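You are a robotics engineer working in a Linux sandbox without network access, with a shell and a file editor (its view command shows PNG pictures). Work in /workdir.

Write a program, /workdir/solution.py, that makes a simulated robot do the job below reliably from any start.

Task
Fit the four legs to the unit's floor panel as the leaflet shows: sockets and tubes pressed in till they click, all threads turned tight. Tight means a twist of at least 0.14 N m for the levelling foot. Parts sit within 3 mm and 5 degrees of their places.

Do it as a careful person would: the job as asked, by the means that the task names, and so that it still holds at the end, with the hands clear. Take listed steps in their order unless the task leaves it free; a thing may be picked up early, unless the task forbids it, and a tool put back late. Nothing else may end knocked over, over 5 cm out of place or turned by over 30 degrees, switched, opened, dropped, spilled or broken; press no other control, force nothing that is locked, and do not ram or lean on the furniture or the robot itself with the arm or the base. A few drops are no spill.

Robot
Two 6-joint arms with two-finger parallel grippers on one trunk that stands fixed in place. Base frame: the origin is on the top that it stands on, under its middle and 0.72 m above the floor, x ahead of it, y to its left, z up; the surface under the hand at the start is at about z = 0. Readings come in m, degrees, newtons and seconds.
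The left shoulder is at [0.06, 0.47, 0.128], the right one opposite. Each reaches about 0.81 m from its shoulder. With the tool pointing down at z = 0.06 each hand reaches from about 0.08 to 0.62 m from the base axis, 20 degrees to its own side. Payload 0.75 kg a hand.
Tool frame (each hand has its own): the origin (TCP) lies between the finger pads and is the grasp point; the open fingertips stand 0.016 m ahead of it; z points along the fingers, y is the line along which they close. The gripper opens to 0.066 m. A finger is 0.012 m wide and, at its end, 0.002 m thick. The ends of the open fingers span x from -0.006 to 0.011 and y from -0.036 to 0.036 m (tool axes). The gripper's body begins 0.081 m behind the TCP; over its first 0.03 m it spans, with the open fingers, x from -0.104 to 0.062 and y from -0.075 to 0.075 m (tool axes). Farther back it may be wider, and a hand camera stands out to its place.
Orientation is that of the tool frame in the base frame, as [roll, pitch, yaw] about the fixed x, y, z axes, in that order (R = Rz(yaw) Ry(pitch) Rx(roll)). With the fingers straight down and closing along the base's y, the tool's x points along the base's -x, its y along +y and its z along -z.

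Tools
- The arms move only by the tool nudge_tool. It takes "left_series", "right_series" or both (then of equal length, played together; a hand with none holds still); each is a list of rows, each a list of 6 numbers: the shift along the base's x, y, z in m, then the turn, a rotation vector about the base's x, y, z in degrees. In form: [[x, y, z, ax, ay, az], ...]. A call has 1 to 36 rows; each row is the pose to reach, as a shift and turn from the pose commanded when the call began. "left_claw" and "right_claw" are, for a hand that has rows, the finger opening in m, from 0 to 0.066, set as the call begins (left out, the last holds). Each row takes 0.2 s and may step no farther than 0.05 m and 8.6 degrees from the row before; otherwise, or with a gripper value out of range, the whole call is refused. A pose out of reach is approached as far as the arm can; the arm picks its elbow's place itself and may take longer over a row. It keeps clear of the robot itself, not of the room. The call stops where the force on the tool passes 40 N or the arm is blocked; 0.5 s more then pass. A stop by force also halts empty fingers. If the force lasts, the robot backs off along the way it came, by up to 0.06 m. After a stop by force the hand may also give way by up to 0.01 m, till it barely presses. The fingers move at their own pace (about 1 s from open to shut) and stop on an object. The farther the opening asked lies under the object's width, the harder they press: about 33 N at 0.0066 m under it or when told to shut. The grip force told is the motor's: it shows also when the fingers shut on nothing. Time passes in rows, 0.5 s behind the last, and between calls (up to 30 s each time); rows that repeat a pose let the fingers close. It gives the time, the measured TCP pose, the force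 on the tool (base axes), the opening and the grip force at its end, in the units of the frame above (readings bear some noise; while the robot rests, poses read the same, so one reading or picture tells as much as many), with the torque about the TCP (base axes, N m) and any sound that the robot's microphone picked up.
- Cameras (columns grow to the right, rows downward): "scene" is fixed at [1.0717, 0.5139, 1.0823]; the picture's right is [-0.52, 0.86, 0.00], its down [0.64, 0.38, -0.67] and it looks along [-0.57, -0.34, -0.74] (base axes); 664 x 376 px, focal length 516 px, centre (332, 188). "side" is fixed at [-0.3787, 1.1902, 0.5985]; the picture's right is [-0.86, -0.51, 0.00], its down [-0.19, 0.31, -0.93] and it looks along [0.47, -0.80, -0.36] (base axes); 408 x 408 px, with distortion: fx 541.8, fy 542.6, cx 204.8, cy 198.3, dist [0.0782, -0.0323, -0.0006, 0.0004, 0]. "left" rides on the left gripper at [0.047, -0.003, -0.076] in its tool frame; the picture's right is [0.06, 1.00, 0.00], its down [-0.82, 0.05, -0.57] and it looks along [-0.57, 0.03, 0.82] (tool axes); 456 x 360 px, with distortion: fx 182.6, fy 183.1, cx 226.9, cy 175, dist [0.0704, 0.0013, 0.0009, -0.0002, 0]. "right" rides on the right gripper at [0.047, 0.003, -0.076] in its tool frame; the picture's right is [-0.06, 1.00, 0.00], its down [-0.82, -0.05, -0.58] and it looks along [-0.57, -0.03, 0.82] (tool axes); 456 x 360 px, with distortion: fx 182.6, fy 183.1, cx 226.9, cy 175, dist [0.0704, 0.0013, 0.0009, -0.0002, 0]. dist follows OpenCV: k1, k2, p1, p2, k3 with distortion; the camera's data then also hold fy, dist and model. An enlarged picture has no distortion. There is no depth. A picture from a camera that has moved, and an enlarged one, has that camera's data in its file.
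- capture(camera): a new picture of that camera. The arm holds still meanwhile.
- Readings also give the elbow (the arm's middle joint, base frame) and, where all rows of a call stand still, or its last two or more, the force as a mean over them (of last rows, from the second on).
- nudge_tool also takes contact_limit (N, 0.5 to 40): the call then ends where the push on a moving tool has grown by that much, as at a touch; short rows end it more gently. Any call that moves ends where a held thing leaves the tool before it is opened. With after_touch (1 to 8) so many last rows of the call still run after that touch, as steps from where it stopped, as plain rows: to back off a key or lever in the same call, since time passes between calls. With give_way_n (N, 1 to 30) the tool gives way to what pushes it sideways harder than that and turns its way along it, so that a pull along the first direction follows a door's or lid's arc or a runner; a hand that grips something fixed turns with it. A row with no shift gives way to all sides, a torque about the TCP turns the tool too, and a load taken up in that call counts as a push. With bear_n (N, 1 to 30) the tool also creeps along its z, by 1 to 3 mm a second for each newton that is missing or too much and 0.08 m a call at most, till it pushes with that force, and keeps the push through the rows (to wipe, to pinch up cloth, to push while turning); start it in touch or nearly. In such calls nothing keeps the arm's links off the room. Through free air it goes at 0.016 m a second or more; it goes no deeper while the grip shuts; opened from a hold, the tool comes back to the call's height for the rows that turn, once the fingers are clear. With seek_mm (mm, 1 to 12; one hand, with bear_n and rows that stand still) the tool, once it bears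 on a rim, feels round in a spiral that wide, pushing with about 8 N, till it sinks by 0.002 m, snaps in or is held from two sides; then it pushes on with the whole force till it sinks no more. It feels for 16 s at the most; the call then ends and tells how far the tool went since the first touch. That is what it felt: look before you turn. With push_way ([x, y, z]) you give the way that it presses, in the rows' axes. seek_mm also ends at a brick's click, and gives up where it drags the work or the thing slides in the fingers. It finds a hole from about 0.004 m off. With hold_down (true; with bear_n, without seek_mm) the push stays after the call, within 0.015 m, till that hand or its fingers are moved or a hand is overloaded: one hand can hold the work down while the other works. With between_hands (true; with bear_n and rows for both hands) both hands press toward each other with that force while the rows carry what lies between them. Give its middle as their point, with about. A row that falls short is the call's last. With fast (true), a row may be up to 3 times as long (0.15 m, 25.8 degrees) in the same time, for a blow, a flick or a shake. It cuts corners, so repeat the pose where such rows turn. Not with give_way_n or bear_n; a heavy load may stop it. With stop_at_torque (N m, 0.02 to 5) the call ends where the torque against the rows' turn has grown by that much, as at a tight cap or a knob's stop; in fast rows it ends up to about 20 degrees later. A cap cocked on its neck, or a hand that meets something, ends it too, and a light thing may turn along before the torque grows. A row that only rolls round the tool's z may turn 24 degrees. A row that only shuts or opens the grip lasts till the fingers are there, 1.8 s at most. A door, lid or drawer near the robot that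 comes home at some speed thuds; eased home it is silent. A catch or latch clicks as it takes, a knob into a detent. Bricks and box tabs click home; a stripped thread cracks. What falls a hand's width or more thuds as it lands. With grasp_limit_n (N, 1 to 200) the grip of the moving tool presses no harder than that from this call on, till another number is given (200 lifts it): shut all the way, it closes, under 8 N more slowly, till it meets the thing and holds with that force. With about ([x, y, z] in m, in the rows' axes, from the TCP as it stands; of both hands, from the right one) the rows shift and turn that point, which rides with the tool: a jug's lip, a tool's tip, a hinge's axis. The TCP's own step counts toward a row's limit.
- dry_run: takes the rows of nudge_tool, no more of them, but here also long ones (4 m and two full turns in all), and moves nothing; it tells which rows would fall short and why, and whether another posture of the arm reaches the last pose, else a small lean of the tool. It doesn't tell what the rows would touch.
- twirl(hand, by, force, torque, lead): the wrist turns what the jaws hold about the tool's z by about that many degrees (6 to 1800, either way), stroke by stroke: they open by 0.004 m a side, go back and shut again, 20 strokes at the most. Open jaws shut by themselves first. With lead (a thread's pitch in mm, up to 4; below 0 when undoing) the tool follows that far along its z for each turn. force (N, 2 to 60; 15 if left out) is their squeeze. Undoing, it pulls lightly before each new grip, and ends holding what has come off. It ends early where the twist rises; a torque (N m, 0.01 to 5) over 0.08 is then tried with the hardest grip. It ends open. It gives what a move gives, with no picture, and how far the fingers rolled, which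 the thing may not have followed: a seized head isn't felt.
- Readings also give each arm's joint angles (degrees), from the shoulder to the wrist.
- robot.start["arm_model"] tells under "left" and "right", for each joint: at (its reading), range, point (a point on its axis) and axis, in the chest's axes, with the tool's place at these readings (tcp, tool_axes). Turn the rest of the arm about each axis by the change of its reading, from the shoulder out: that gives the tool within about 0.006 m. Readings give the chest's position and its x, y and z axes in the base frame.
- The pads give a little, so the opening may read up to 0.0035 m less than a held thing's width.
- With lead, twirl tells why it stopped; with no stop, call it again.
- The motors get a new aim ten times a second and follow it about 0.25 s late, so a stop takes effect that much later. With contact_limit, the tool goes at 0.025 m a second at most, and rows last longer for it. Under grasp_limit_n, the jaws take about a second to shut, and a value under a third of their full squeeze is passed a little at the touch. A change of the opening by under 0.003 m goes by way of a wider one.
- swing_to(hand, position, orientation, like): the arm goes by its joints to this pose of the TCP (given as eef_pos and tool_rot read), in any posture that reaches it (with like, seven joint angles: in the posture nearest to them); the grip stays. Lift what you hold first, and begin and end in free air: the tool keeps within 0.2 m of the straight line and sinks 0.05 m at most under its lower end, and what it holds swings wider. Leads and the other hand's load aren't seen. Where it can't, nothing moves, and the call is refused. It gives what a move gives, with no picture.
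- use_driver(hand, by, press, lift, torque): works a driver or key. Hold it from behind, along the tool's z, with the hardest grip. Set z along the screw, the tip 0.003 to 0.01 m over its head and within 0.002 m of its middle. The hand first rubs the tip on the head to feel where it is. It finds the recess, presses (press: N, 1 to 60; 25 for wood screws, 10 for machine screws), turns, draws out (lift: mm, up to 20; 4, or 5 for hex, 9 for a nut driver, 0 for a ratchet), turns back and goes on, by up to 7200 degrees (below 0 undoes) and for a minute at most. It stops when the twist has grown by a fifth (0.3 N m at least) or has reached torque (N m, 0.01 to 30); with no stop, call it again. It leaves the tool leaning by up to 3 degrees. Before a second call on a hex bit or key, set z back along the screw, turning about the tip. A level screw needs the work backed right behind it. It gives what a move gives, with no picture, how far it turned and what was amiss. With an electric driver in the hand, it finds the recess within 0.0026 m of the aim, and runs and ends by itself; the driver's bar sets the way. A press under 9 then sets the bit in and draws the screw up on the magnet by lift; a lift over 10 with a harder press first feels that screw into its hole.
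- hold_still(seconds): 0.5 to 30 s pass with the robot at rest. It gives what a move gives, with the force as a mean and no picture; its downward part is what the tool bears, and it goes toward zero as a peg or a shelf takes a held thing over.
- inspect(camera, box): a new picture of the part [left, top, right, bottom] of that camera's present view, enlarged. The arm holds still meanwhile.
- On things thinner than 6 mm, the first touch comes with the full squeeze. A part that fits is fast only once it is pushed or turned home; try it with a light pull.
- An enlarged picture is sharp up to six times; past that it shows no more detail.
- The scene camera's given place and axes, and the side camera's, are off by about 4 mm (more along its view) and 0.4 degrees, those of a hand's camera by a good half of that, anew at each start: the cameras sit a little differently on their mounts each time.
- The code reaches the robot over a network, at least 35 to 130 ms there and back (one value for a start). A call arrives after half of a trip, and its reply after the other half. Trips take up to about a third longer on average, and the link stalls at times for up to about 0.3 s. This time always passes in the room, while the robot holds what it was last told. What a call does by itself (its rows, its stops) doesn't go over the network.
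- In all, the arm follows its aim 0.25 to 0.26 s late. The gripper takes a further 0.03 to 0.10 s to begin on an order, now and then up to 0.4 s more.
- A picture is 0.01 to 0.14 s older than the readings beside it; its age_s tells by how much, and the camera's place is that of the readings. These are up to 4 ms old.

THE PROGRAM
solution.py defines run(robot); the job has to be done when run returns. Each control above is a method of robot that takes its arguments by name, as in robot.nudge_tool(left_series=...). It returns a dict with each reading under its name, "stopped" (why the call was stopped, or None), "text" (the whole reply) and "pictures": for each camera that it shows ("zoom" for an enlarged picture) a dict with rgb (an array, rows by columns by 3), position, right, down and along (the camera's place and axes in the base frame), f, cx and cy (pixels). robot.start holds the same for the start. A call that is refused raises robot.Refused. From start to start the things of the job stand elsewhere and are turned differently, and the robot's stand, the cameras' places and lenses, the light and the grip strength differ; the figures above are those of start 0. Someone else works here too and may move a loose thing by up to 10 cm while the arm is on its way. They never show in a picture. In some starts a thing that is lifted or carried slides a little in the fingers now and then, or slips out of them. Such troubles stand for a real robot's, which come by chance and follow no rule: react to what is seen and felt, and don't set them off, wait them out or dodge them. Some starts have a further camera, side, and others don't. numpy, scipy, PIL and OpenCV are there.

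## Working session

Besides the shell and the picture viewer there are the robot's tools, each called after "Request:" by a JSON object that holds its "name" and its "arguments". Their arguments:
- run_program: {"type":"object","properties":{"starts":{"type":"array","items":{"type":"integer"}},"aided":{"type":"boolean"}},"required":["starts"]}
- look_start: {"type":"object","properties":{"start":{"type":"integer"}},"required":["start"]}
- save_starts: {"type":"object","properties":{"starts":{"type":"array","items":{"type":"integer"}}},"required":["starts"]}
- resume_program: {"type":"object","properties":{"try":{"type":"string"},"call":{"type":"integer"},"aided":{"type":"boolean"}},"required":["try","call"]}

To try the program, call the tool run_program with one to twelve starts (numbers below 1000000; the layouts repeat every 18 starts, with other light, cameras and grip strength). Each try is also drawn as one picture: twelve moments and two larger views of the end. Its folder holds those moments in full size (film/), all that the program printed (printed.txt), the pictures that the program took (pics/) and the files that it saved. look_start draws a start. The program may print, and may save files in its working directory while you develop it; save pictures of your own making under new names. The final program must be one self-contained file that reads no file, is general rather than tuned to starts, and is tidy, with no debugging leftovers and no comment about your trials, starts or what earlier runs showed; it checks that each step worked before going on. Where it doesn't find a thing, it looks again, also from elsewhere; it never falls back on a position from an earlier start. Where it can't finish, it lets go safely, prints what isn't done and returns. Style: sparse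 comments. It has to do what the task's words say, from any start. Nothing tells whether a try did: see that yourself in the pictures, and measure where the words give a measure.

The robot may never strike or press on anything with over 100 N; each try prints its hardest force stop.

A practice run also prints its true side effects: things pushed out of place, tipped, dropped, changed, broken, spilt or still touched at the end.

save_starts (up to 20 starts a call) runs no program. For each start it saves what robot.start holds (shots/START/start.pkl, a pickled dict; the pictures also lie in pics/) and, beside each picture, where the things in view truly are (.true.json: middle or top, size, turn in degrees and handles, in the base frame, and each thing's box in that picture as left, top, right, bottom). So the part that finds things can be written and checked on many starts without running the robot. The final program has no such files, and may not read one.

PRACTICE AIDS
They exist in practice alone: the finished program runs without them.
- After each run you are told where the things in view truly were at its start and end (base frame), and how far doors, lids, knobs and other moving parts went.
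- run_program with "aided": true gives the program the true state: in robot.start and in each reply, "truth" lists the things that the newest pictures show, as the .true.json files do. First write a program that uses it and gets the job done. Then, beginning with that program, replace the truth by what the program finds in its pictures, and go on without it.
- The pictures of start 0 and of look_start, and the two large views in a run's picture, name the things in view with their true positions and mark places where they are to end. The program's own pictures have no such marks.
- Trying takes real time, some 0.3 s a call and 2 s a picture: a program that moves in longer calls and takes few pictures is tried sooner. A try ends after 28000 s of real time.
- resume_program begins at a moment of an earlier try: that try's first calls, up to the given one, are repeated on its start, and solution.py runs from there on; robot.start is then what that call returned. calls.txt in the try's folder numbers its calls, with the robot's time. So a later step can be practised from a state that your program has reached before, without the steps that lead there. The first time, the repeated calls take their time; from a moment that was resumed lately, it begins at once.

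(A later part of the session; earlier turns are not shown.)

```bash
cd /workdir; sed -n 1,320p src/f_job.py
```

```text
# The job

HARD_PUSH = 32
PATIENCE = 30
EASY_REACH, PANEL_LEEWAY = 0.515, 0.033
ROLLS = np.arange(-150, 151, 15) * DEG
SURVEY = [(-70, 0.3, 0), (-60, 0.35, 0), (-50, 0.4, 0), (-40, 0.5, 0), (-10, 0.5, 0), (-10, 0.4, 0), (10, 0.25, 0),
          (30, 0.15, 10), (-10, 0.15, 10), (-90, 0.2, 10)]
# The share of a part's edges that a picture has to show
CLEAR = {"socket": 0.7, "tube": 0.55, "foot": 0.45}
CUBE = np.array(list(product((-1, 1), repeat=3)))


def hover(kind):
    return HEIGHT[kind] + 0.03 - STANDING[kind].grip


class Job(World):
    def __init__(self, robot):
        super().__init__(robot)
        self.active, self.fitter, self.corner = self.arms["left"], None, None
        self.placed, self.unseen = False, 0
        self.first_panel, self.surveys, self.failures = None, 0, []

    @property
    def kind(self):
        return KINDS[min(self.fitted)]

    def seat(self):
        return seat(self.panel, self.corner, self.kind)

    # Getting about

    def park(self, arm):
        self.travel(arm, arm.from_polar(0, 0.22, 0.26))

    def turn_to(self, arm):
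        if self.active is not arm:
            self.park(self.active)
        self.active = arm

    def above(self, T):
        """T, raised till the hand and its load clear all parts."""
        top = HEIGHT["tube"] + (0, 0, 0.024, 0.04)[max(self.fitted)] + 0.02 * self.placed
        return raised(T, max(0, top + 0.072 - T[2, 3]))

    def route(self, arm, target, start=None):
        ends = [self.above(arm.T if start is None else start), self.above(target)]
        vias = [arm.from_polar(swing, np.clip(radius, 0.18, 0.48), *rest) for swing, radius, *rest in map(arm.polar, ends)]
        return [ends[0], *vias * int(flat_distance(*ends) > 0.1), ends[1], target]

    def travel(self, arm, target, claw=None):
        arm.move(*self.route(arm, target), claw=claw)

    def awkwardness(self, arm, hands, T):
        """A cost for poses of the hand that works at T. Those near which something has just failed cost more."""
        posts = self.posts()
        posts = posts[np.abs(flat(posts) - flat(T[:3, 3])) > 0.025]
        roll = abs(arm.polar(hands[0])[3])
        tried = sum(np.exp(-norm(between(failed, hands[0]) / np.repeat([0.1, 0.5], 3)) ** 2) for failed in self.failures)
        return max(self.crowding(posts, hand) for hand in hands) + 0.1 * roll ** 2 + 100 * (roll > 160 * DEG) + tried

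    def handiest(self, arm, options, force=0.0):
        """Of options (a cost, the hand's poses and a label), the cheapest that the arm can follow and push at."""
        for cost, hands, label in sorted(options, key=lambda option: option[0])[:60]:
            if arm.can_follow(self.route(arm, hands[0]) + hands[1:], force):
                dbg('   option cost %.2f of %.2f' % (cost, min(o[0] for o in options)), force, 'polar', arm.polar(hands[-1]) * [1 / DEG, 1, 1, 1 / DEG, 1 / DEG, 1 / DEG])  #D
                return hands[0], label
        if force:
            return self.handiest(arm, options)
        raise Setback(f"the {arm.hand} arm can't reach the place")

    # Finding things

    def glance(self, arm):
        view = self.look(arm.hand)
        view.panel = self.sight_panel(view)
        return view

    def sweep(self, arm, shift=0):
        self.turn_to(arm)
        for swing, radius, lean in SURVEY:
            self.travel(arm, arm.from_polar(np.sign(arm.shoulder[1]) * (swing + shift) * DEG, radius, 0.28, 0, 0, lean * DEG))
            yield self.look(arm.hand)

    def find_panel(self):
        if self.spot_panel([self.look(name) for name in self.lenses]):
            return
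        for arm in [self.active] if self.active.load else self.arms.values():
            for view in self.sweep(arm):
                if self.spot_panel([view] + [self.look(name) for name in self.fixed]):
                    return
        raise Setback("the panel was not found")

    def overlook_panel(self, arm, *viewpoints):
        self.turn_to(arm)
        for roll, z in viewpoints:
            swing, radius = arm.polar(self.panel)[:2]
            self.travel(arm, self.above(arm.from_polar(swing, min(radius, 0.5), z, roll * DEG) @ pose([0.03, 0, 0])))
            if not self.glance(arm).panel.good:
                self.find_panel()

    def jostled(self, how_far=0.002):
        self.belief.loosen("panel", [how_far, how_far, how_far / norm(CORNERS[0])])

    def survey(self):
        """Look the whole table over. If that is needed again, parts may have fallen."""
        views = []
        for arm in self.arms.values():
            self.overlook_panel(arm, (0, 0.2), (65, 0.17), (-65, 0.17))
            for view in self.sweep(arm, shift=wrap(12 * self.surveys, 36)):
                self.sight_panel(view)
                views.append(view)
        if self.surveys:
            self.postures = POSTURES
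        self.loose, self.surveys = [], self.surveys + 1
        self.take_stock(views)
        self.map_clutter(views)
        dbg('survey', [(p.kind[0], *p.T[:2, 3].round(3).tolist()) for p in self.loose], 'leaflet', self.leaflet[:2, 3]); cv2.imwrite('clutter.png', (self.clutter[::-1, ::-1] * 255).astype('u1'))  #D

    def note(self, part):
        self.loose.append(Part(part.kind, pose(self.ground(flat(part.middle)))))

    def forget(self, part):
        self.loose = [other for other in self.loose if other is not part]

    def nearest(self, kind, T):
        parts = [part for part in self.loose if part.kind == kind and flat_distance(part.T, T) < 0.13]
        return min(parts, key=lambda part: flat_distance(part.T, T), default=None)

    def look_around(self, arm, part):
        swing, radius = arm.polar(part.T)[:2]
        for out in (-0.08, 0.04):
            self.travel(arm, arm.from_polar(swing, np.clip(radius + out, 0.15, 0.48), 0.28, 0, 0, 5 * DEG))
            self.take_stock([self.glance(arm)])
            if self.nearest(*part):
                return self.nearest(*part)
        raise Setback(f"a {part.kind} is not where it was")

    def examine(self, arm, part):
        """The part as a close view shows it, if it does."""
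        view = self.look(arm.hand, part.middle + CUBE * (0.045 if self.surveys == 1 else 0.06))
        starts = [Part(posture.kind, resting(posture, part.T[:3, 3], yaw))
                  for posture in self.postures if COLOUR[posture.kind] == COLOUR[part.kind] for yaw in posture.yaws[::2]]
        seen, support = fit_part(view, starts, lambda T: spread(4, 3, 0.5, 10) if T[2, 2] > 0.9 else spread(7, 4, 4, 10))
        dbg('   table fit', seen.kind, (seen.middle - part.middle) * 1e3, 'tilt %.0f' % (tilt_of(seen.T) / DEG), '%.2f' % support)  #D
        return seen if support > CLEAR[seen.kind] else None

    def approach(self, arm, part, goal):
        """Come down over the part, following it if it has been moved; gives it as seen from there, and the grasp."""
        for _ in range(4):
            expected = part.T
            grasp = self.grasp_for(arm, part, goal)
            self.travel(arm, self.above(grasp), OPEN)
            self.take_stock([self.glance(arm)])
            part = self.nearest(*part) or self.look_around(arm, part)
            if flat_distance(part.T, expected) > 0.02:
                dbg('   moved', expected[:3, 3], part.T[:3, 3])  #D
                continue
            arm.move(pose((part.T - expected)[:3, 3] + UP * hover(part.kind if self.surveys == 1 else "tube")) @ grasp)
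            seen = self.examine(arm, part)
            if seen:
                self.forget(part)
                return seen, arm.within_reach(pose((seen.T - expected)[:3, 3]) @ grasp @ pose([-0.002, 0, 0]))
            self.failures.append(grasp)
        self.forget(part)
        self.decoys.append(part)
        raise Setback(f"what looked like a {part.kind} is none")

    # Choosing

    def assign(self):
        """The part to fetch next, the arm to fetch it with, its corner and the arm to fit it with."""
        corners = [corner for corner in range(4) if self.fitted[corner] == min(self.fitted)]
        parts = [part for part in self.loose if part.kind == self.kind][:len(corners)]

        def effort(arm, T, comfortable):
            return arm.distance(T) + (max(0, arm.distance(T) - comfortable) / 0.015) ** 2

        def errand(part, corner):
            return min(((effort(fetcher, part.T, 0.59) + effort(fitter, seat(self.panel, corner, self.kind), 0.54)
                         + 2 * (fetcher is not fitter), part, fetcher, corner, fitter)
                        for fetcher, fitter in product(self.arms.values(), repeat=2)), key=lambda choice: choice[0])

        plans = [list(map(errand, parts, order)) for order in permutations(corners, len(parts))]
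        plan = min(plans, key=lambda plan: sum(choice[0] for choice in plan))
        return min(plan, key=lambda choice: choice[0])[1:]

    def grasp_for(self, arm, part, goal=None):
        """Where to hold a standing part. A socket is held so that it can be pressed in at the goal as well."""
        swing, radius, z = arm.polar(part.T)[:3]
        options, pressed = [], part.kind == "socket" and goal is not None
        for roll, lean in product(ROLLS, np.array([0, -10, -20, -30, 10, 20]) * DEG):
            T = arm.within_reach(arm.from_polar(swing, radius, z + part.posture.grip, roll) @ pose(R=ry(-lean)))
            cost, hands = (T[2, 1] / (2 * DEG)) ** 2 + abs(T[2, 0]) / (8 * DEG) + self.awkwardness(arm, [T], part.T), [T]
            if pressed:
                ends = [goal @ pose(R=rz(quarter * np.pi / 2)) @ inv(part.T) @ T for quarter in range(4)]
                end = arm.within_reach(min(ends, key=lambda end: abs(arm.polar(end)[3])))
                cost, hands = cost + 0.1 * arm.polar(end)[3] ** 2, [T, *self.route(arm, end, T)]
            options.append((cost, hands, None))
        return self.handiest(arm, options, HARD_PUSH * pressed)[0]

    def leaning_grasp(self, arm, part):
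        """Where to hold a fallen part, leaning far toward its top; also gives it with its y along the jaws."""
        options = []
        for quarter in range(4 if part.posture.tilt == 180 else 1):
            T = part.T @ pose(R=rz(quarter * np.pi / 2))
            heading = rz(np.arctan2(-T[0, 1], T[1, 1]))
            for lean, half_turn in product(range(0, 56, 11), (0, np.pi)):
                R = heading @ ry(lean * DEG) @ rz(half_turn) @ DOWNWARD
                hand = pose(apply(T, UP * part.posture.grip), R) @ pose([-0.002, 0, -0.005])
                if norm(arm.wrist(hand)) < WRIST_REACH:
                    options.append((self.awkwardness(arm, [hand], hand) - lean / 10, [hand], Part(part.kind, T)))
        return self.handiest(arm, options)

    def free_spots(self, arms):
        """A few free places, on the table or the panel, that these arms reach."""
        posts = np.vstack([self.posts(), [Part("socket", seat(self.panel, corner, "socket")).post for corner in range(4)]])
        room = np.minimum((np.abs(TABLE[..., None] - flat(posts)) - posts[:, 2]).min(-1), off_leaflet(self.leaflet, solid(TABLE)))
        reach = np.max([np.abs(TABLE - flat(arm.shoulder)) for arm in arms], 0)
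        cost = np.maximum(np.abs(reach - 0.4), 0.06 * len(arms)) + 3 * np.maximum(0.07 - room, 0) - 0.1 * np.minimum(room, 0.15)
        cost += (np.abs(self.off_panel(TABLE)) < 0.04) + (TABLE.real < 0.1) + cv2.dilate(self.clutter, np.ones((21, 21)))
        cost += 0.03 * np.abs(TABLE - flat(self.active.T[:3, 3]))
        worst = cost.min() + 0.015
        for _ in range(4):
            if cost.min() < worst:
                place = TABLE.flat[cost.argmin()]
                cost[np.abs(TABLE - place) < 0.06] = np.inf
                yield self.ground(place)

    def nearer_panel(self):
        """A pose of the panel, close to its first and clear of all else, at which its open corners are easier to reach."""
        rim = solid(flat(np.linspace(SQUARE, np.roll(SQUARE, 1, 0), 20) * PANEL_HALF).ravel())
        corners = solid(flat(CORNERS[np.less(self.fitted, len(KINDS))]))
        shoulders = np.array([arm.shoulder for arm in self.arms.values()])
        posts = np.array([part.post for part in self.loose] + [TRUNK] + [[x, y, BASE_RADIUS, z] for x, y, z in shoulders])

        def room(T):
            return np.minimum(np.r_[off_panel(T, posts[:, :3]) - posts[:, 2], off_leaflet(self.leaflet, apply(T, rim)).min()], 0.015)

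        def cost(T):
            reach = np.abs(flat(apply(T, corners))[:, None] - flat(shoulders)).min(1).max()
            return max(reach, EASY_REACH) + 2 * norm(between(self.panel, T) * [1, 1, 0, 0, 0, 0.2]) ** 2

        poses = [moved(self.panel, np.r_[solid(shift), UP * yaw * DEG])
                 for shift in grid(0.005, (-0.035, 0.036), (-0.035, 0.036)).ravel() for yaw in range(-10, 11, 2)]
        needed = room(self.panel)
        best = min([T for T in poses if flat_distance(T, self.first_panel) < PANEL_LEEWAY and (room(T) >= needed).all()
                    and abs(between(self.first_panel, T)[5]) < 15 * DEG], key=cost, default=self.panel)
        return best if cost(best) < cost(self.panel) - 0.015 else None

    # Handling

    def check_grip(self, arm, posture):
        if abs(arm.gap + 0.001 - posture.width) > 0.0065:
            raise Setback(f"the {arm.hand} hand did not get hold of the {posture.kind}")

    def take(self, arm, grasp, posture):
        """Come down round a part from just over it, and grip it."""
        arm.move(raised(grasp, arm.T[2, 3] - grasp[2, 3] - 0.005), grasp, speed=0.08)
        if (arm.T - grasp)[2, 3] > 0.012:
            raise Setback(f"something is in the {arm.hand} hand's way")
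        arm.settle(grasp, 0.002)
        arm.grip(0)
        dbg('   gripped', arm.gap, between(grasp, arm.T)[:3] * 1e3, arm.reply[arm.hand + '_finger_force'])  #D
        self.check_grip(arm, posture)

    def pick(self, arm, listed):
        self.turn_to(arm)
        part, grasp = self.approach(arm, listed, self.seat() if arm is self.fitter else None)
        if part.kind != listed.kind:
            self.decoys.append(listed)
        if part.posture.tilt:
            self.fitter = None
            grasp, part = self.leaning_grasp(arm, part)
            self.travel(arm, raised(grasp, 0.05))
        self.note(part)
        if part.kind != listed.kind and not part.posture.tilt:
            raise Setback(f"what looked like a {listed.kind} is a {part.kind}")
        self.take(arm, grasp, part.posture)
        arm.load, arm.held = self.loose.pop().kind, inv(arm.T) @ part.T
        arm.held[1, 3] = 0

    def sight_held(self, arm, view):
        """See how the load sits in the fingers, in which it may have slid and turned; says whether the view shows it."""
        def cov_at(T):
            return spread_in(arm.T @ pivot, [2.5 * doubt, 0.5, 2.5 * doubt], [1.5, 5 * doubt, 3 * doubt], T)

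        pivot, view.covered = pose([0, 0, 0.01]), view.fingers
        for doubt, slides, turns in ((1, [0], [0]), (2, [0, 0.008], range(-60, 61, 20))):
            starts = [Part(arm.load, arm.T @ raised(pivot, slide) @ pose(R=ry(angle * DEG)) @ inv(pivot) @ arm.held)
                      for slide, angle in product(slides, turns)]
            part, support = fit_part(view, starts, cov_at)
            dbg('   held fit', (inv(arm.T) @ part.T)[:3, 3] * 1e3, between(arm.held, inv(arm.T) @ part.T) * U, '%.2f' % support, arm.gap)  #D
            if support > CLEAR[arm.load] + 0.2:
                break
        if support > CLEAR[arm.load]:
            arm.held = inv(arm.T) @ part.T
            view.covered = view.fingers | view.mask(pieces_at(*part), 3)
        return support > CLEAR[arm.load]

    def carry(self, arm, goals, entry):
        """Carry the load to near the handiest of the goals, which it enters by that depth; gives that goal."""
        options = []
        for goal in goals:
            over, down = (arm.within_reach(raised(goal, dz), arm.held) for dz in (entry + 0.02, 0))
            aside = -0.04 * over[:3, 0] * [1, 1, 0] * (entry > 0)
            near = arm.within_reach(pose(aside) @ raised(goal, entry + 0.02), arm.held)
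            cost = sum(norm(between(hand @ arm.held, goal)[3:]) / (scale * DEG) for hand, scale in ((down, 1), (near, 10)))
            options.append((cost + self.awkwardness(arm, [near, over, down], goal), [near, over, down], goal))
        near, goal = self.handiest(arm, options, HARD_PUSH * (entry > 0))
        self.travel(arm, near)
        return goal

    def line_up(self, arm, T):
        over, near = (arm.within_reach(raised(T, dz), arm.held) for dz in (0.012, 0.004))
        arm.move(over, speed=0.1)
        arm.move(near, speed=0.06)
```

```bash
cd /workdir; sed -n 320,620p src/f_job.py; cat dev/logwrap.py; cat dev/e10.py
```

```text
        arm.move(near, speed=0.06)
        arm.settle(near)
        dbg('   near', between(near, arm.T) * U)  #D

    def lower(self, arm, goal, step, force):
        """Push the part toward the goal by a step; gives the height that is left."""
        left = (arm.T @ arm.held - goal)[2, 3]
        arm.bear(arm.within_reach(raised(goal, left - step), arm.held), force, rows=3 + int(step / 0.004))
        dbg('   lower', force, between(goal, arm.T @ arm.held) * U, arm.reply[arm.hand + '_wrist_force'], arm.gap, extra(arm.reply))  #D
        return (arm.T @ arm.held - goal)[2, 3]

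    def let_go(self, arm):
        arm.bear(arm.T, 0, rows=2)
        arm.grip(OPEN)
        arm.load = None

    def set_down(self, arm):
        """Stand the load where the arm that is to fit it reaches it. If it is held too far aslant, lay it top toward the arm."""
        kind, upright = arm.load, arm.held[2, 2] < -0.45
        spots = self.free_spots({arm, self.fitter or arm})
        goals = [resting((STANDING if upright else LYING)[kind], spot, np.angle(flat(arm.shoulder - spot), deg=True) + yaw)
                 for spot in spots for yaw in (range(0, 360, 15) if upright else range(-75, 76, 15))]
        goal = self.carry(arm, goals, 0)
        seen = self.sight_held(arm, self.look(arm.hand))
        self.line_up(arm, raised(goal, 0 if seen else 0.008))
        self.lower(arm, goal, 0.005, 1)
        self.let_go(arm)
        self.note(Part(kind, goal))

    def draw_panel(self, arm, target):
        """Slide the panel, holding the socket at the present corner."""
        socket = Part("socket", raised(seat(self.panel, self.corner, "socket"), 0.008))
        self.turn_to(arm)
        grasp = inv(self.panel) @ self.grasp_for(arm, socket)
        self.travel(arm, raised(self.panel @ grasp, 0.03 if self.fitted[self.corner] == 1 else 0.09), OPEN)
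        if not self.glance(arm).panel.good:
            raise Setback("the panel is not where it was")
        self.take(arm, arm.within_reach(self.panel @ grasp), socket.posture)
        held = inv(arm.T) @ self.panel
        self.jostled(0.008)
        arm.move(target @ inv(held), speed=0.025)
        dbg('   drawn', between(self.panel, target) * U, between(target, arm.T @ held) * U, arm.reply[arm.hand + '_wrist_force'], arm.reply[arm.hand + '_ft_torque'])  #D
        self.belief["panel"][:] += between(self.panel, arm.T @ held)[[0, 1, 5]]
        arm.bear(arm.T, 20)
        self.let_go(arm)
        self.overlook_panel(arm, (0, 0.2))
        dbg('   panel now', between(target, self.panel) * U, between(self.first_panel, self.panel) * U)  #D

    def put_on(self, arm):
        """Lower the held part into its place, as far as it goes under a light push."""
        kind, aimed_at, held = self.kind, self.seat(), arm.held
        goal = self.carry(arm, [aimed_at @ pose(R=rz(yaw * DEG)) for yaw in range(0, 360, 90 if kind == "socket" else 15)], ENTRY[kind])
        view = self.look(arm.hand)
        if not self.sight_held(arm, view):
            raise Setback(f"the {kind} can't be made out in the {arm.hand} hand")
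        if held[:3, 2] @ arm.held[:3, 2] < np.cos(12 * DEG):
            self.fitter = None
            raise Setback(f"the {kind} has turned in the fingers")
        if not self.sight_panel(view).good or flat_distance(self.seat(), aimed_at) > 0.015:
            raise Setback("the panel is not where it was")
        goal = self.seat() @ inv(aimed_at) @ goal
        self.line_up(arm, raised(goal, ENTRY[kind]))
        self.jostled()
        arm.clicks = 0
        for step, force in ((0.011, 1), (0.003, 4), (0.003, 8)) if kind == "foot" else ((0.009, 5), (0.004, 10)):
            if self.lower(arm, goal, step, force) < ENTRY[kind] - (0.005 if kind == "foot" else 0.003) or arm.clicks:
                self.placed = True
                return goal
        raise Setback(f"a {kind} does not go into its place")

    def sight_on_leg(self, arm, rise):
        """Where the newest part of a leg is, which is expected that much over its seat."""
        kind, view = self.kind, self.look(arm.hand)
        view.covered = view.fingers | view.mask(pieces_at(kind, raised(self.seat(), rise)), 12)
        sure = self.sight_panel(view).good
        view.covered, view.T = view.fingers, arm.camera()
        fit = Fit(view, lambda T: part_edges(view, kind, T, SHOWING[kind]), raised(self.seat(), rise),
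                  spread(1 if sure else 4, 4, 1, 1))
        dbg('   on leg', sure, between(self.seat(), fit.T) * U, fit.found, '%.2f' % fit.support)  #D
        self.unseen = (self.unseen + 1) * (fit.support < CLEAR[kind])
        if self.unseen:
            raise Setback(f"a {kind} is not on its leg")
        return fit.T

    def retake(self, arm):
        """Grip a part that was let go before it was home; gives its goal."""
        grasp = inv(self.seat()) @ self.grasp_for(arm, Part(self.kind, self.seat()), self.seat())
        self.travel(arm, raised(self.seat() @ grasp, hover(self.kind) + 0.01), OPEN)
        T = self.sight_on_leg(arm, 0.004)
        self.take(arm, pose((T - self.seat())[:3, 3]) @ self.seat() @ grasp, STANDING[self.kind])
        arm.load, arm.held = self.kind, inv(arm.T) @ raised(self.seat(), T[2, 3] - SEAT[self.kind])
        self.placed = T[2, 3] < SEAT[self.kind] + ENTRY[self.kind] - 0.002
        return self.seat() if self.placed else self.put_on(arm)

    def press_home(self, arm, goal):
        """Press the part in till it clicks. One that is taken up again may have clicked before, and gets the full push."""
        again = goal is None
        if again:
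            goal = self.retake(arm)
        left = (arm.T @ arm.held - goal)[2, 3]
        if left > 0.008:
            left = self.lower(arm, goal, left - 0.004, 6)
        for force in (14, 20, 26, HARD_PUSH):
            if again or not arm.clicks:
                left = self.lower(arm, goal, np.clip(left, 0.001, 0.004), force)
        self.lower(arm, goal, 0.001, 14)
        self.let_go(arm)
        arm.move(raised(arm.T, hover(self.kind)))
        if self.sight_on_leg(arm, 0)[2, 3] > SEAT[self.kind] + 0.0025 or not (arm.clicks or again):
            raise Setback(f"a {self.kind} did not click home")

    def stroke_range(self, arm):
        """Half of the widest range of rolls through which the hand can turn at the foot."""
        swing, radius, z = arm.polar(raised(self.seat(), STANDING["foot"].grip))[:3]
        for half in ROLLS[ROLLS > 20 * DEG][::-2]:
            if arm.can_follow([arm.from_polar(swing, radius - 0.003, z, roll) for roll in (half, -half)]):
                return half
        raise Setback("there is no room to turn a foot")

    def screw_tight(self, arm):
        """Turn the foot down stroke by stroke, then try it with a twist well over the one asked for."""
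        half = self.stroke_range(arm)
        rise, home, idle, roll = THREAD_LENGTH, False, 0, half

        def hand_at(foot, dz=0.0):
            swing, radius, z = arm.polar(foot @ pose(UP * STANDING["foot"].grip))[:3]
            return arm.within_reach(arm.from_polar(swing, radius, z + dz, roll))

        start = hand_at(self.seat(), rise + 0.005)
        arm.move(*(self.route(arm, start) if flat_distance(arm.T, start) > 0.004 else [start]))
        for _ in range(6 + int(6 * np.pi / half)):
            foot = self.sight_on_leg(arm, rise)
            rise = foot[2, 3] - SEAT["foot"]
            home = home and rise < 0.005
            roll = max(arm.polar(arm.T)[3], 24 * DEG - half) if home else half
            arm.move(hand_at(foot), speed=0.06)
            arm.settle(hand_at(foot))
            arm.grip(0, 14 + 4 * idle + 8 * home)
            self.check_grip(arm, STANDING["foot"])
            self.jostled()
            gripped = arm.T  #D
            arm.bear(arm.T, 4, rows=1)
            before = arm.q[5]
            if home:
                free = arm.roll(24 * DEG, DEG, stop_at_torque=0.35)
            else:
                free = arm.roll(2 * half, 15 * DEG, PITCH, stop_at_torque=0.15)
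            turned = arm.q[5] - before
            dbg('   stroke %.0f' % (turned / DEG), free, between(hand_at(foot), gripped)[:3] * 1e3, between(hand_at(foot), arm.T)[:3] * 1e3, arm.reply[arm.hand + '_wrist_force'], arm.reply[arm.hand + '_ft_torque'][2], arm.gap, [x[30:50] for x in extra(arm.reply)])  #D
            tight = not free and "torque" in (arm.reply["stopped"] or "")
            if free:
                self.let_go(arm)
                arm.roll(-turned, 20 * DEG)
            else:
                arm.grip(OPEN)
            if arm.command is None:
                arm.back_off(0.025)
            if home and tight:
                return foot
            home, idle = tight, idle + (free and rise < 0.001)
            rise = max(0, rise - PITCH * turned / (2 * np.pi))
        raise Setback("a foot does not get tight")

    def press_leg(self, arm, foot):
        """Turning can work the socket up a little, so press the leg down with the fingertips till it stands straight."""
        for _ in range(3):
            top = apply(foot, UP * HEIGHT["foot"])
            lean = (top - self.seat()[:3, 3]) * [1, 1, 0]
            tips = pose(top + UP * FINGER[0, 0] - 2 * lean / max(1, norm(lean) / 0.005))
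            hand = arm.within_reach(arm.from_polar(*arm.polar(tips)[:3]) @ pose([-FINGER[0, 1:3].mean(), 0, 0]))
            arm.move(raised(arm.T, hand[2, 3] + 0.016 - arm.T[2, 3]), raised(hand, 0.016))
            arm.grip(0.006)
            arm.move(raised(hand, 0.004), speed=0.06)
            arm.bear(raised(hand, -MM), 8)
            for force in (18, 28, 14, 0):
                arm.bear(arm.T, force, rows=2)
                dbg('   press', force, between(hand, arm.T)[:3] * 1e3, arm.reply[arm.hand + '_wrist_force'], arm.gap, extra(arm.reply))  #D
            arm.move(raised(hand, 0.016), speed=0.06)
            arm.grip(OPEN)
            self.jostled()
            foot = self.sight_on_leg(arm, 0)
            error = apply(foot - self.seat(), UP * HEIGHT["foot"])
            if norm(error[:2]) < 0.0028 and error[2] < 0.002:
                return
        if norm(error) > 0.005:
            raise Setback("a leg does not stand straight")

    # The order of the work

    def begin(self):
        found = self.spot_panel([self.look(name) for name in self.lenses])
        for arm in self.arms.values():
            arm.anchor()
            self.park(arm)
        if not found:
            self.find_panel()
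        self.survey()
        self.first_panel = self.panel

    def fetch(self):
        """Pick up the next part, unless its corner is too far off or another part has to be moved out of its way."""
        if not any(part.kind == self.kind for part in self.loose):
            self.survey()
        if not any(part.kind == self.kind for part in self.loose):
            raise Setback(f"no {self.kind} was found")
        part, fetcher, self.corner, self.fitter = self.assign()
        mark(self, self.kind, part.T[:2, 3], fetcher.hand, self.corner, self.fitter.hand)  #D
        blocking = [other for other in self.loose if flat_distance(other.T, self.seat()) < 0.065]
        if blocking:
            part, fetcher, self.fitter = blocking[0], self.fitter, None
        elif self.fitted[self.corner] and self.fitter.distance(self.seat()) > EASY_REACH + 0.02:
            target = self.nearer_panel()
            if target is not None:
                return self.draw_panel(self.fitter, target)
        self.pick(fetcher, part)

    def advance(self):
        """Take the next step toward fitting a part."""
        if self.first_panel is None:
            return self.begin()
        if not (self.placed or self.active.load):
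            return self.fetch()
        if self.active.load and self.active is not self.fitter:
            return self.set_down(self.active)
        arm = self.fitter
        self.turn_to(arm)
        goal = None if self.placed else self.put_on(arm)
        if self.kind == "foot":
            self.let_go(arm)
            self.press_leg(arm, self.screw_tight(arm))
        else:
            self.press_home(arm, goal)
        self.fitted[self.corner] += 1
        self.placed, self.failures = False, []

    def get_clear(self):
        """Let go of whatever is not a loose part, and rise."""
        arm = self.active
        if arm.load and arm.gap < 0.025:
            self.placed = arm is self.fitter and flat_distance(arm.T, self.seat()) < 0.015
            arm.load, self.loose = None, self.loose if self.placed else []
        if self.placed or not arm.load:
            arm.grip(OPEN)
            arm.load = None
        for arm in self.arms.values():
            if arm.command is None:
                arm.back_off(0.03)
            arm.move(self.above(arm.T))
            arm.anchor()

    def recover(self):
        self.failures.append(self.active.T)
        self.get_clear()
        if self.unseen >= 3:
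            self.placed, self.loose, self.unseen = False, [], 0
        if self.active.load and len(self.failures) % 3 == 0:
            self.fitter = None
        if self.active is self.fitter:
            self.jostled(0.005)
            self.overlook_panel(self.active, (0, 0.2))

    def finish(self):
        for _ in range(3):
            with suppress(Setback, self.robot.Refused):
                self.get_clear()
                if self.active.load:
                    self.fitter = None
                    self.set_down(self.active)
                self.park(self.active)
                break
        for place, count in zip(self.corner_places(), self.fitted):
            if count < len(KINDS):
                print(f"Not fitted at the corner near ({place.real:.2f}, {place.imag:.2f}):", ", ".join(KINDS[count:]))

    def work(self):
        step, steps_left = self.advance, PATIENCE
        while min(self.fitted) < len(KINDS) and steps_left:
            done = sum(self.fitted)
            try:
                step()
                step = self.advance
            except (Setback, self.robot.Refused) as trouble:
                print("Setback:", trouble)
                step = self.recover
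            steps_left = PATIENCE if sum(self.fitted) > done else steps_left - 1
        self.finish()


def run(robot):
    Job(robot).work()

import pickle as _pk, time as _tm
class Logged:
    def __init__(s, robot):
        s._r=robot; s.start=robot.start; s.Refused=robot.Refused; s.log=[]; s.n=0
        s.log.append(('start',{},s._strip(robot.start)))
    def _strip(s,r):
        d={k:v for k,v in r.items() if k!='pictures'}
        d['pictures']={c:{a:b for a,b in p.items() if a!='rgb'} for c,p in r.get('pictures',{}).items()}
        return d
    def __getattr__(s,name):
        f=getattr(s._r,name)
        def g(**kw):
            t=_tm.time()
            s.n+=1
            try:
                r=f(**kw)
            except s.Refused as e:
                s.log.append((name,kw,{'refused':str(e),'pictures':{}}))
                raise
            d=s._strip(r); d['wall']=_tm.time()-t
            d['n']=s.n
            s.log.append((name,kw,d))
            return r
        return g
    def save(s):
        _pk.dump(s.log,open('log.pkl','wb'))


np.set_printoptions(precision=2,suppress=True,linewidth=200)
U=np.array([1e3]*3+[180/np.pi]*3)
def extra(r): return [l for l in r['text'].split('\n') if not l.startswith(('time','left_','right_','chest','stops so')) and 'joints allow' not in l]
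_R=[None]; _print=print
def dbg(*a):
    with open('dbg.txt','a') as f: _print(_R[0].n,*a,file=f)
def print(*a):
    _print(_R[0].n,*a); dbg('!!',*a)
def _enc(W,v):
    if isinstance(v,Arm): return ('@arm',v.hand)
    if isinstance(v,Part): return ('@part',*v)
    if isinstance(v,Posture): return ('@posture',POSTURES.index(v))
    if isinstance(v,list): return [_enc(W,x) for x in v]
    return v
def _dec(W,v):
    if isinstance(v,tuple) and len(v) and isinstance(v[0],str) and v[0]=='@arm': return W.arms[v[1]]
    if isinstance(v,tuple) and len(v) and isinstance(v[0],str) and v[0]=='@part': return Part(*v[1:])
    if isinstance(v,tuple) and len(v) and isinstance(v[0],str) and v[0]=='@posture': return POSTURES[v[1]]
    if isinstance(v,list): return [_dec(W,x) for x in v]
    return v
def mark(W,*a):
    _pk.dump(dict(W={k:_enc(W,v) for k,v in W.__dict__.items() if k not in('arms','belief','robot','lenses')},belief=W.belief.__dict__,arms={h:{k:v for k,v in a.__dict__.items() if k not in('belief','robot')} for h,a in W.arms.items()}),open('ck_%d.pkl'%W.robot.n,'wb'))
    _pk.dump(W.lenses,open('lenses.pkl','wb'))
    dbg('CK',*a,'t=%.0f wall=%.0f'%(max(x.reply['time'] for x in W.arms.values()),_tm.time()-W.robot.t0))
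def restore(robot,d,n):
    path='/workdir/runs/%s/'%d; d=_pk.load(open(path+'ck_%d.pkl'%n,'rb')); W=Job.__new__(Job); W.belief=Belief(); W.belief.__dict__.update(d['belief']); W.arms={}
    for h,v in d['arms'].items():
        a=W.arms[h]=Arm.__new__(Arm); a.__dict__.update(v); a.belief=W.belief; a.robot=robot
    W.__dict__.update({k:_dec(W,v) for k,v in d['W'].items()}); W.lenses=_pk.load(open(path+'lenses.pkl','rb'))
    W.robot=robot; robot.n=n
    return W
_sp=World.sight_panel
def _sight(s,view):
    f=_sp(s,view)
    if f.shown>25 and (not f.good or f.surprise>3.2): dbg('   panel?',view.name,f.good,f.found,'%.2f %.1f'%(f.support,f.surprise),f.shift*U)
    return f
World.sight_panel=_sight
main=run
def run(robot):
    robot=_R[0]=Logged(robot); robot.t0=_tm.time()
    try: main(robot)
    except Exception:
        import traceback; t=traceback.format_exc(); dbg('!! CRASH',t); _print('CRASH',t.strip().splitlines()[-1][:200])
    finally: robot.save(); dbg('END wall=%.0f'%(_tm.time()-robot.t0))

_put=Job.put_on; _seen=set()
def _drop(self,arm):
    k=sum(self.fitted)
    if k not in _seen and k%4 in(0,2):
        _seen.add(k); rng=np.random.default_rng(int(abs(self.panel[0,3])*1e7)+k)
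        a,b=arm.polar(arm.T),arm.polar(self.seat()); s=rng.uniform(0,1); p=a+s*(b-a)
        lean=rng.choice([0,30,50,60])
        T=self.above(arm.from_polar(p[0],min(p[1],.48),0,0)@pose(R=ry(-lean*DEG)))
        self.travel(arm,T); arm.grip(OPEN); arm.grip(0)
        dbg('DROP',self.kind,lean,T[:3,3])
        raise Setback('test drop')
    return _put(self,arm)
Job.put_on=_drop
```

```bash
cd /workdir/runs/019_start4; grep -v -e 'panel?' -e settle -e stroke -e ' press ' -e ' lower ' -e ' near ' dbg.txt | awk '$1>=640' | cut -c1-260 | head -150; cat ../../dev/pic.py; ls pics | wc -l
```

```text
668 survey [('f', 0.248, 0.02), ('f', 0.344, -0.124), ('f', 0.364, 0.436), ('f', 0.136, 0.6), ('t', 0.372, -0.332), ('t', 0.144, 0.276)] leaflet [0.52 0.25]
668 CK tube [0.14 0.28] left 3 left t=1282 wall=1557
670    option cost 0.12 of 0.12 0 polar [-66.56   0.21   0.07 -15.     0.     0.  ]
674    table fit tube [  1.55  -2.11 -27.82] tilt 94 0.90
677    option cost -0.14 of -2.35 0.0 polar [-67.18   0.21   0.04  28.65  15.82 -28.96]
679 !! Setback: the left arm was stopped: stopped in row 4 (left hand): the force on the tool passed its limit at 58 N (the readings are from after the stop); the commanded pose is now the measured one
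686 CK tube [0.15 0.27] left 3 left t=1342 wall=1616
687    option cost 0.15 of 0.15 0 polar [-66.41   0.21   0.06 -15.     0.     0.  ]
691    table fit tube [  1.87  -1.87 -27.75] tilt 94 0.87
694    option cost 0.56 of -1.50 0.0 polar [-66.72   0.21   0.04  31.05   0.     0.  ]
697    gripped 0.0331 [ 0.06 -0.18  0.26] 32.7
698    option cost 0.02 of 0.02 0 polar [ 46.26   0.34   0.02 -14.9    1.28   1.49]
700    held fit [-47.81  -0.06   1.81] [-0.05 -0.06 -0.17 -0.25  0.4  -0.05] 0.97 0.0331
705 CK tube [0.3  0.72] left 3 left t=1376 wall=1659
706    option cost 0.01 of 0.01 0 polar [ 46.18   0.34   0.05 -15.     0.     0.  ]
710    table fit tube [ -0.21  -0.61 -28.  ] tilt 94 0.96
711    option cost -5.03 of -5.03 0.0 polar [ 46.49   0.33   0.02 -15.36 -14.57 -53.03]
715    gripped 0.0329 [-0.62 -1.32 -0.36] 33.2
716    option cost 0.00 of 0.00 0 polar [39.77  0.39  0.05  2.   -1.6  38.9 ]
718    held fit [-32.66  -0.34  44.15] [-2.24 -0.34 -0.53  0.07 -0.01  0.76] 0.86 0.0329
723 CK tube [0.36 0.72] left 3 left t=1409 wall=1705
724    option cost 0.04 of 0.04 0 polar [39.72  0.38  0.05 30.    0.    0.  ]
728    table fit tube [0.04 0.9  0.21] tilt 0 0.94
730    gripped 0.0334 [0.52 0.78 1.22] 32.8
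731    option cost 0.01 of 0.01 32 polar [-48.22   0.46   0.07   1.04  -0.24  -0.18]
733    held fit [ 2.53 -0.03 48.79] [-0.57 -0.03  0.58  0.37 -0.32  0.1 ] 0.83 0.0334
742    on leg True [ 0.15 -0.83 -0.06 -0.55 -0.13 -0.03] 163 0.91
742 CK tube [ 0.37 -0.33] right 2 left t=1447 wall=1765
744    option cost 2.56 of 2.56 0 polar [ 23.85   0.34   0.05 -15.     0.     0.  ]
748    table fit foot [ 12.27   0.47 -33.99] tilt 86 0.64
749    option cost -1.16 of -1.16 0.0 polar [ 20.99   0.35   0.02  68.7   40.99 -15.98]
751 !! Setback: the right arm was stopped: stopped in row 4 (right hand): the force on the tool passed its limit at 56 N (the readings are from after the stop); the commanded pose is now the measured one
812 survey [('f', 0.248, 0.02), ('f', 0.344, -0.124), ('f', 0.364, 0.436), ('f', 0.136, 0.6), ('t', 0.364, 0.588)] leaflet [0.52 0.25]
812 CK tube [0.36 0.59] left 2 left t=1572 wall=2071
814    option cost 0.00 of 0.00 0 polar [21.21  0.33  0.05  0.    0.    0.  ]
818    table fit tube [  1.28  -0.79 -27.2 ] tilt 93 0.99
819    option cost -5.04 of -5.04 0.0 polar [ 22.07   0.32   0.02 -50.54 -42.46 -34.95]
822    gripped 0.0331 [-0.81 -0.98 -0.69] 33.2
823    option cost 0.00 of 0.00 0 polar [27.48  0.35  0.05  4.41 -2.79 38.32]
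825    held fit [-48.03  -4.22  54.69] [-18.23  -4.22  10.71   1.88   9.01   4.1 ] 0.97 0.0262
830 CK tube [0.36 0.63] left 2 left t=1644 wall=2173
831    option cost 0.00 of 0.00 0 polar [27.45  0.34  0.05  0.    0.    0.  ]
835    table fit tube [ 2.02 -0.56 -0.06] tilt 0 0.90
837    gripped 0.0336 [ 1.22 -0.15 -0.65] 32.9
838    option cost 0.01 of 0.01 32 polar [-84.01   0.3    0.07 -19.07   0.01  -0.15]
840    held fit [ 2.21  0.01 46.03] [-0.95  0.01 -0.31 -0.15 -0.45 -0.23] 0.81 0.0331
850    on leg True [0.1  3.57 1.99 1.77 0.1  0.05] 159 0.83
850 CK foot [0.14 0.6 ] left 1 left t=1682 wall=2251
851    option cost 0.18 of 0.18 0 polar [59.66  0.15  0.03 15.    0.    0.  ]
856    table fit foot [-0.46  1.3   0.58] tilt 1 0.77
858    gripped 0.0531 [ 0.31  0.77 -0.03] 33.1
859 !! Setback: the left arm was stopped: out of reach
868    option cost 0.00 of 0.00 32 polar [-65.74   0.15   0.13  -2.98  -0.1   -0.92]
870    held fit [ 2.38 -0.09 34.89] [-0.54 -0.09  0.93  0.42 -0.81 -0.69] 0.80 0.0529
879    on leg True [ 0.83 -0.42 12.69  0.07 -0.66 -0.04] 233 0.70
888    on leg True [ 0.79 -0.49 10.24 -0.   -1.09  0.03] 205 0.67
896    on leg True [ 0.99 -0.79  7.51  0.35 -0.74 -0.08] 210 0.68
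905    on leg True [ 0.21 -0.64  4.89  0.18 -1.36 -0.06] 206 0.66
913    on leg True [ 0.39 -0.85  2.24  0.53 -1.23 -0.06] 206 0.66
921    on leg True [0.49 0.11 0.52 0.19 0.17 0.  ] 278 0.75
939    on leg True [-0.02  0.02  0.66 -0.07  0.36 -0.02] 229 0.65
939 CK foot [0.36 0.44] left 2 left t=1853 wall=2664
940    option cost 0.00 of 0.00 0 polar [-5.63  0.31  0.03 -0.    0.    0.  ]
944    table fit foot [-1.26  1.15  0.68] tilt 1 0.78
946    gripped 0.0534 [0.04 0.31 0.04] 32.9
947    option cost 0.00 of 0.00 32 polar [-83.78   0.3    0.13   3.45   0.12  -0.9 ]
949    held fit [ 3.35 -0.22 34.96] [ 1.23 -0.22  0.93  0.45  1.57  0.82] 0.70 0.0529
958    on leg True [-0.35  0.06 12.07 -0.08 -0.08  0.12] 291 0.88
966    on leg True [-0.26 -0.19  9.41 -0.   -0.09  0.  ] 278 0.89
974    on leg True [-0.15 -0.42  6.86  0.15  0.1  -0.07] 278 0.88
982    on leg True [-0.14 -0.26  4.4   0.05  0.   -0.09] 286 0.91
990    on leg True [-0.11 -0.17  1.84  0.07  0.04  0.03] 282 0.90
998    on leg True [ 0.45 -0.36  0.34  0.09  0.21 -0.1 ] 303 0.82
1016    on leg True [-0.24  0.62  0.65  1.14  0.66 -0.03] 200 0.58
1016 CK foot [0.25 0.02] left 0 left t=1998 wall=2996
1017    option cost 0.03 of 0.03 0 polar [-67.32   0.49   0.03   0.     0.     0.  ]
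1021    table fit foot [-1.28 -0.99  0.68] tilt 0 0.59
1023    gripped 0.0531 [-0.72  0.15  0.49] 32.7
1026 DROP foot 60 [0.37 0.19 0.2 ]
1026 !! Setback: test drop
1086 survey [('f', 0.36, 0.208), ('f', 0.344, -0.124)] leaflet [0.52 0.25]
1086 CK foot [0.36 0.21] left 0 left t=2120 wall=3302
1088    option cost 0.03 of 0.03 0 polar [-41.12   0.4    0.05 -30.     0.     0.  ]
1092    table fit foot [ 0.08 -1.88  1.19] tilt 179 0.99
1093    option cost -5.44 of -5.44 0.0 polar [-41.58   0.4    0.05  40.48  35.7  -41.84]
1096    gripped 0.0377 [-0.92  0.84  0.84] 33.0
1097    option cost 0.00 of 0.00 0 polar [-71.16   0.47   0.03  -0.38   0.44  35.49]
1099    held fit [-3.32 -0.28  4.44] [ 1.88 -0.28  3.4   0.22  0.66  0.94] 0.92 0.0377
1105 CK foot [0.21 0.04] left 3 left t=2196 wall=3398
1106    option cost 0.00 of 0.00 0 polar [-71.16   0.46   0.03  -0.     0.     0.  ]
1110    table fit foot [ 1.05 -0.48  6.8 ] tilt 74 1.00
1111    option cost -5.50 of -5.50 0.0 polar [-71.16   0.45   0.03   8.22   7.86 -54.44]
1118    gripped 0.0529 [ 6.18 -3.12  8.24] 33.6
1119    option cost 0.00 of 0.00 0 polar [-71.18   0.47   0.03   0.72   0.39  17.37]
1121    held fit [ 4.02 -0.61 36.22] [ 0.84 -0.61  2.76  0.68  2.23 -0.98] 0.66 0.0529
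1128 CK foot [0.21 0.04] left 0 left t=2242 wall=3476
1129    option cost 0.00 of 0.00 0 polar [-71.16   0.46   0.03  -0.     0.     0.  ]
1133    table fit foot [-1.36 -0.3   0.88] tilt 0 0.56
1135    gripped 0.0529 [1.59 1.01 1.79] 33.3
1136    option cost 0.00 of 0.00 32 polar [-29.04   0.39   0.13   8.99   0.19   0.59]
1138    held fit [ 3.75 -0.09 41.67] [ 2.32 -0.09  5.88  0.17  1.73  0.17] 0.74 0.0529
1147    on leg True [-0.13 -0.61 11.6  -0.18  0.03  0.07] 263 0.78
1157    on leg True [ 0.01 -0.44  8.71 -0.08  0.17 -0.18] 251 0.79
1165    on leg True [ 0.09 -0.34  6.1  -0.17  0.17 -0.04] 244 0.78
1173    on leg True [ 0.3  -0.37  3.84 -0.15  0.2   0.07] 250 0.80
1181    on leg True [ 0.16 -0.29  1.69 -0.21  0.13 -0.03] 251 0.80
1189    on leg True [ 0.12  0.23  0.55 -0.36 -0.25 -0.13] 203 0.57
1208    on leg True [-0.53  0.45  0.47  0.28  0.67  0.11] 244 0.70
1208 CK foot [ 0.34 -0.12] right 3 left t=2388 wall=3774
1210    option cost 0.06 of 0.06 0 polar [50.61  0.45  0.03 15.    0.    0.  ]
1214    table fit foot [ 0.1  -1.06  1.12] tilt 1 0.77
1216    gripped 0.0531 [-0.34  0.13  1.37] 32.8
1217    option cost 0.00 of 0.00 0 polar [74.23  0.46  0.04  5.85 -0.24 -0.83]
1219    held fit [ 1.5  -0.15 36.09] [-0.49 -0.15  0.72  0.31 -0.15  0.26] 0.97 0.0531
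1225 CK foot [ 0.18 -0.03] left 3 left t=2424 wall=3819
1227    option cost 0.00 of 0.00 0 polar [-76.11   0.52   0.03   0.     0.     0.  ]
1231    table fit foot [ 0.01  0.72 21.93] tilt 172 0.61
1232    option cost -5.47 of -5.47 0.0 polar [-75.91   0.51   0.05 -31.67 -28.88 -46.81]
1235    gripped 0.0 [ 0.71 -0.27  1.17] 24.7
1235 !! Setback: the left hand did not get hold of the foot
1240 CK foot [ 0.18 -0.03] left 3 left t=2460 wall=3858
1241    option cost 0.01 of 0.01 0 polar [-76.09   0.52   0.03  -0.     0.     0.  ]
1245    table fit foot [-0.23  0.8  21.53] tilt 171 0.62
1246    option cost -5.38 of -5.38 0.0 polar [-76.43   0.51   0.05  61.59  48.37 -26.17]
1249    gripped 0.0 [-0.52 -0.07  1.04] 25.4
1249 !! Setback: the left hand did not get hold of the foot
1254 CK foot [ 0.18 -0.03] left 3 left t=2490 wall=3894
1255    option cost 0.01 of 0.01 0 polar [-76.12   0.52   0.03   0.     0.     0.  ]
1259    table fit foot [-0.06  0.92 21.89] tilt 171 0.62
1260    option cost -4.48 of -4.48 0.0 polar [-75.93   0.51   0.05 -29.47 -27.06 -47.88]
1263    gripped 0.0 [ 0.7   0.84 -0.17] 23.2
1263 !! Setback: the left hand did not get hold of the foot
1268 CK foot [ 0.18 -0.03] left 3 left t=2521 wall=3928
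1269    option cost 0.01 of 0.01 0 polar [-76.1    0.52   0.03  15.     0.     0.  ]
1273    table fit foot [ 0.49  0.12 21.62] tilt 170 0.62
1274    option cost -4.39 of -4.39 0.0 polar [-76.4    0.51   0.05  60.87  48.04 -26.78]
1277    gripped 0.0 [-0.48 -0.97  0.18] 24.6
1277 !! Setback: the left hand did not get hold of the foot
1282 CK foot [ 0.18 -0.03] left 3 left t=2553 wall=3966
1283    option cost 0.02 of 0.02 0 polar [-76.06   0.52   0.03  15.     0.     0.  ]
1287    table fit foot [-0.78  1.96 22.31] tilt 172 0.61
1288    option cost -3.78 of -3.78 0.0 polar [-76.62   0.52   0.05 149.26 -28.11 -47.27]
1293    gripped 0.0 [-1.11  1.41 -0.97] 26.1
1293 !! Setback: the left hand did not get hold of the foot
1298 CK foot [ 0.18 -0.04] left 3 left t=2589 wall=4005
1299    option cost 0.02 of 0.02 0 polar [-76.88   0.53   0.03  15.     0.     0.  ]
1303    table fit foot [-0.76  1.64 22.13] tilt 171 0.63
1304    option cost -3.51 of -3.51 0.0 polar [-76.77   0.52   0.05 -30.05 -27.54 -47.61]
1308    gripped 0.0 [ 0.58  0.35 -0.14] 25.2
1308 !! Setback: the left hand did not get hold of the foot
from dl import *
# pic.py run cols scale n n n
L=load('/workdir/runs/'+sys.argv[1]); P={r.get('n',i):p for i,(_,_,r) in enumerate(L) for p in r['pictures'].values()}
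ims=[]
for n in map(int,sys.argv[4:]):
    n=min(P,key=lambda k:abs(k-n+.1)); im=P[n]['rgb'].copy(); cv2.putText(im,str(n),(5,20),0,.6,(255,0,0),2); ims.append(im)
mont('/tmp/f.png',ims,int(sys.argv[2]),float(sys.argv[3]))
546
```

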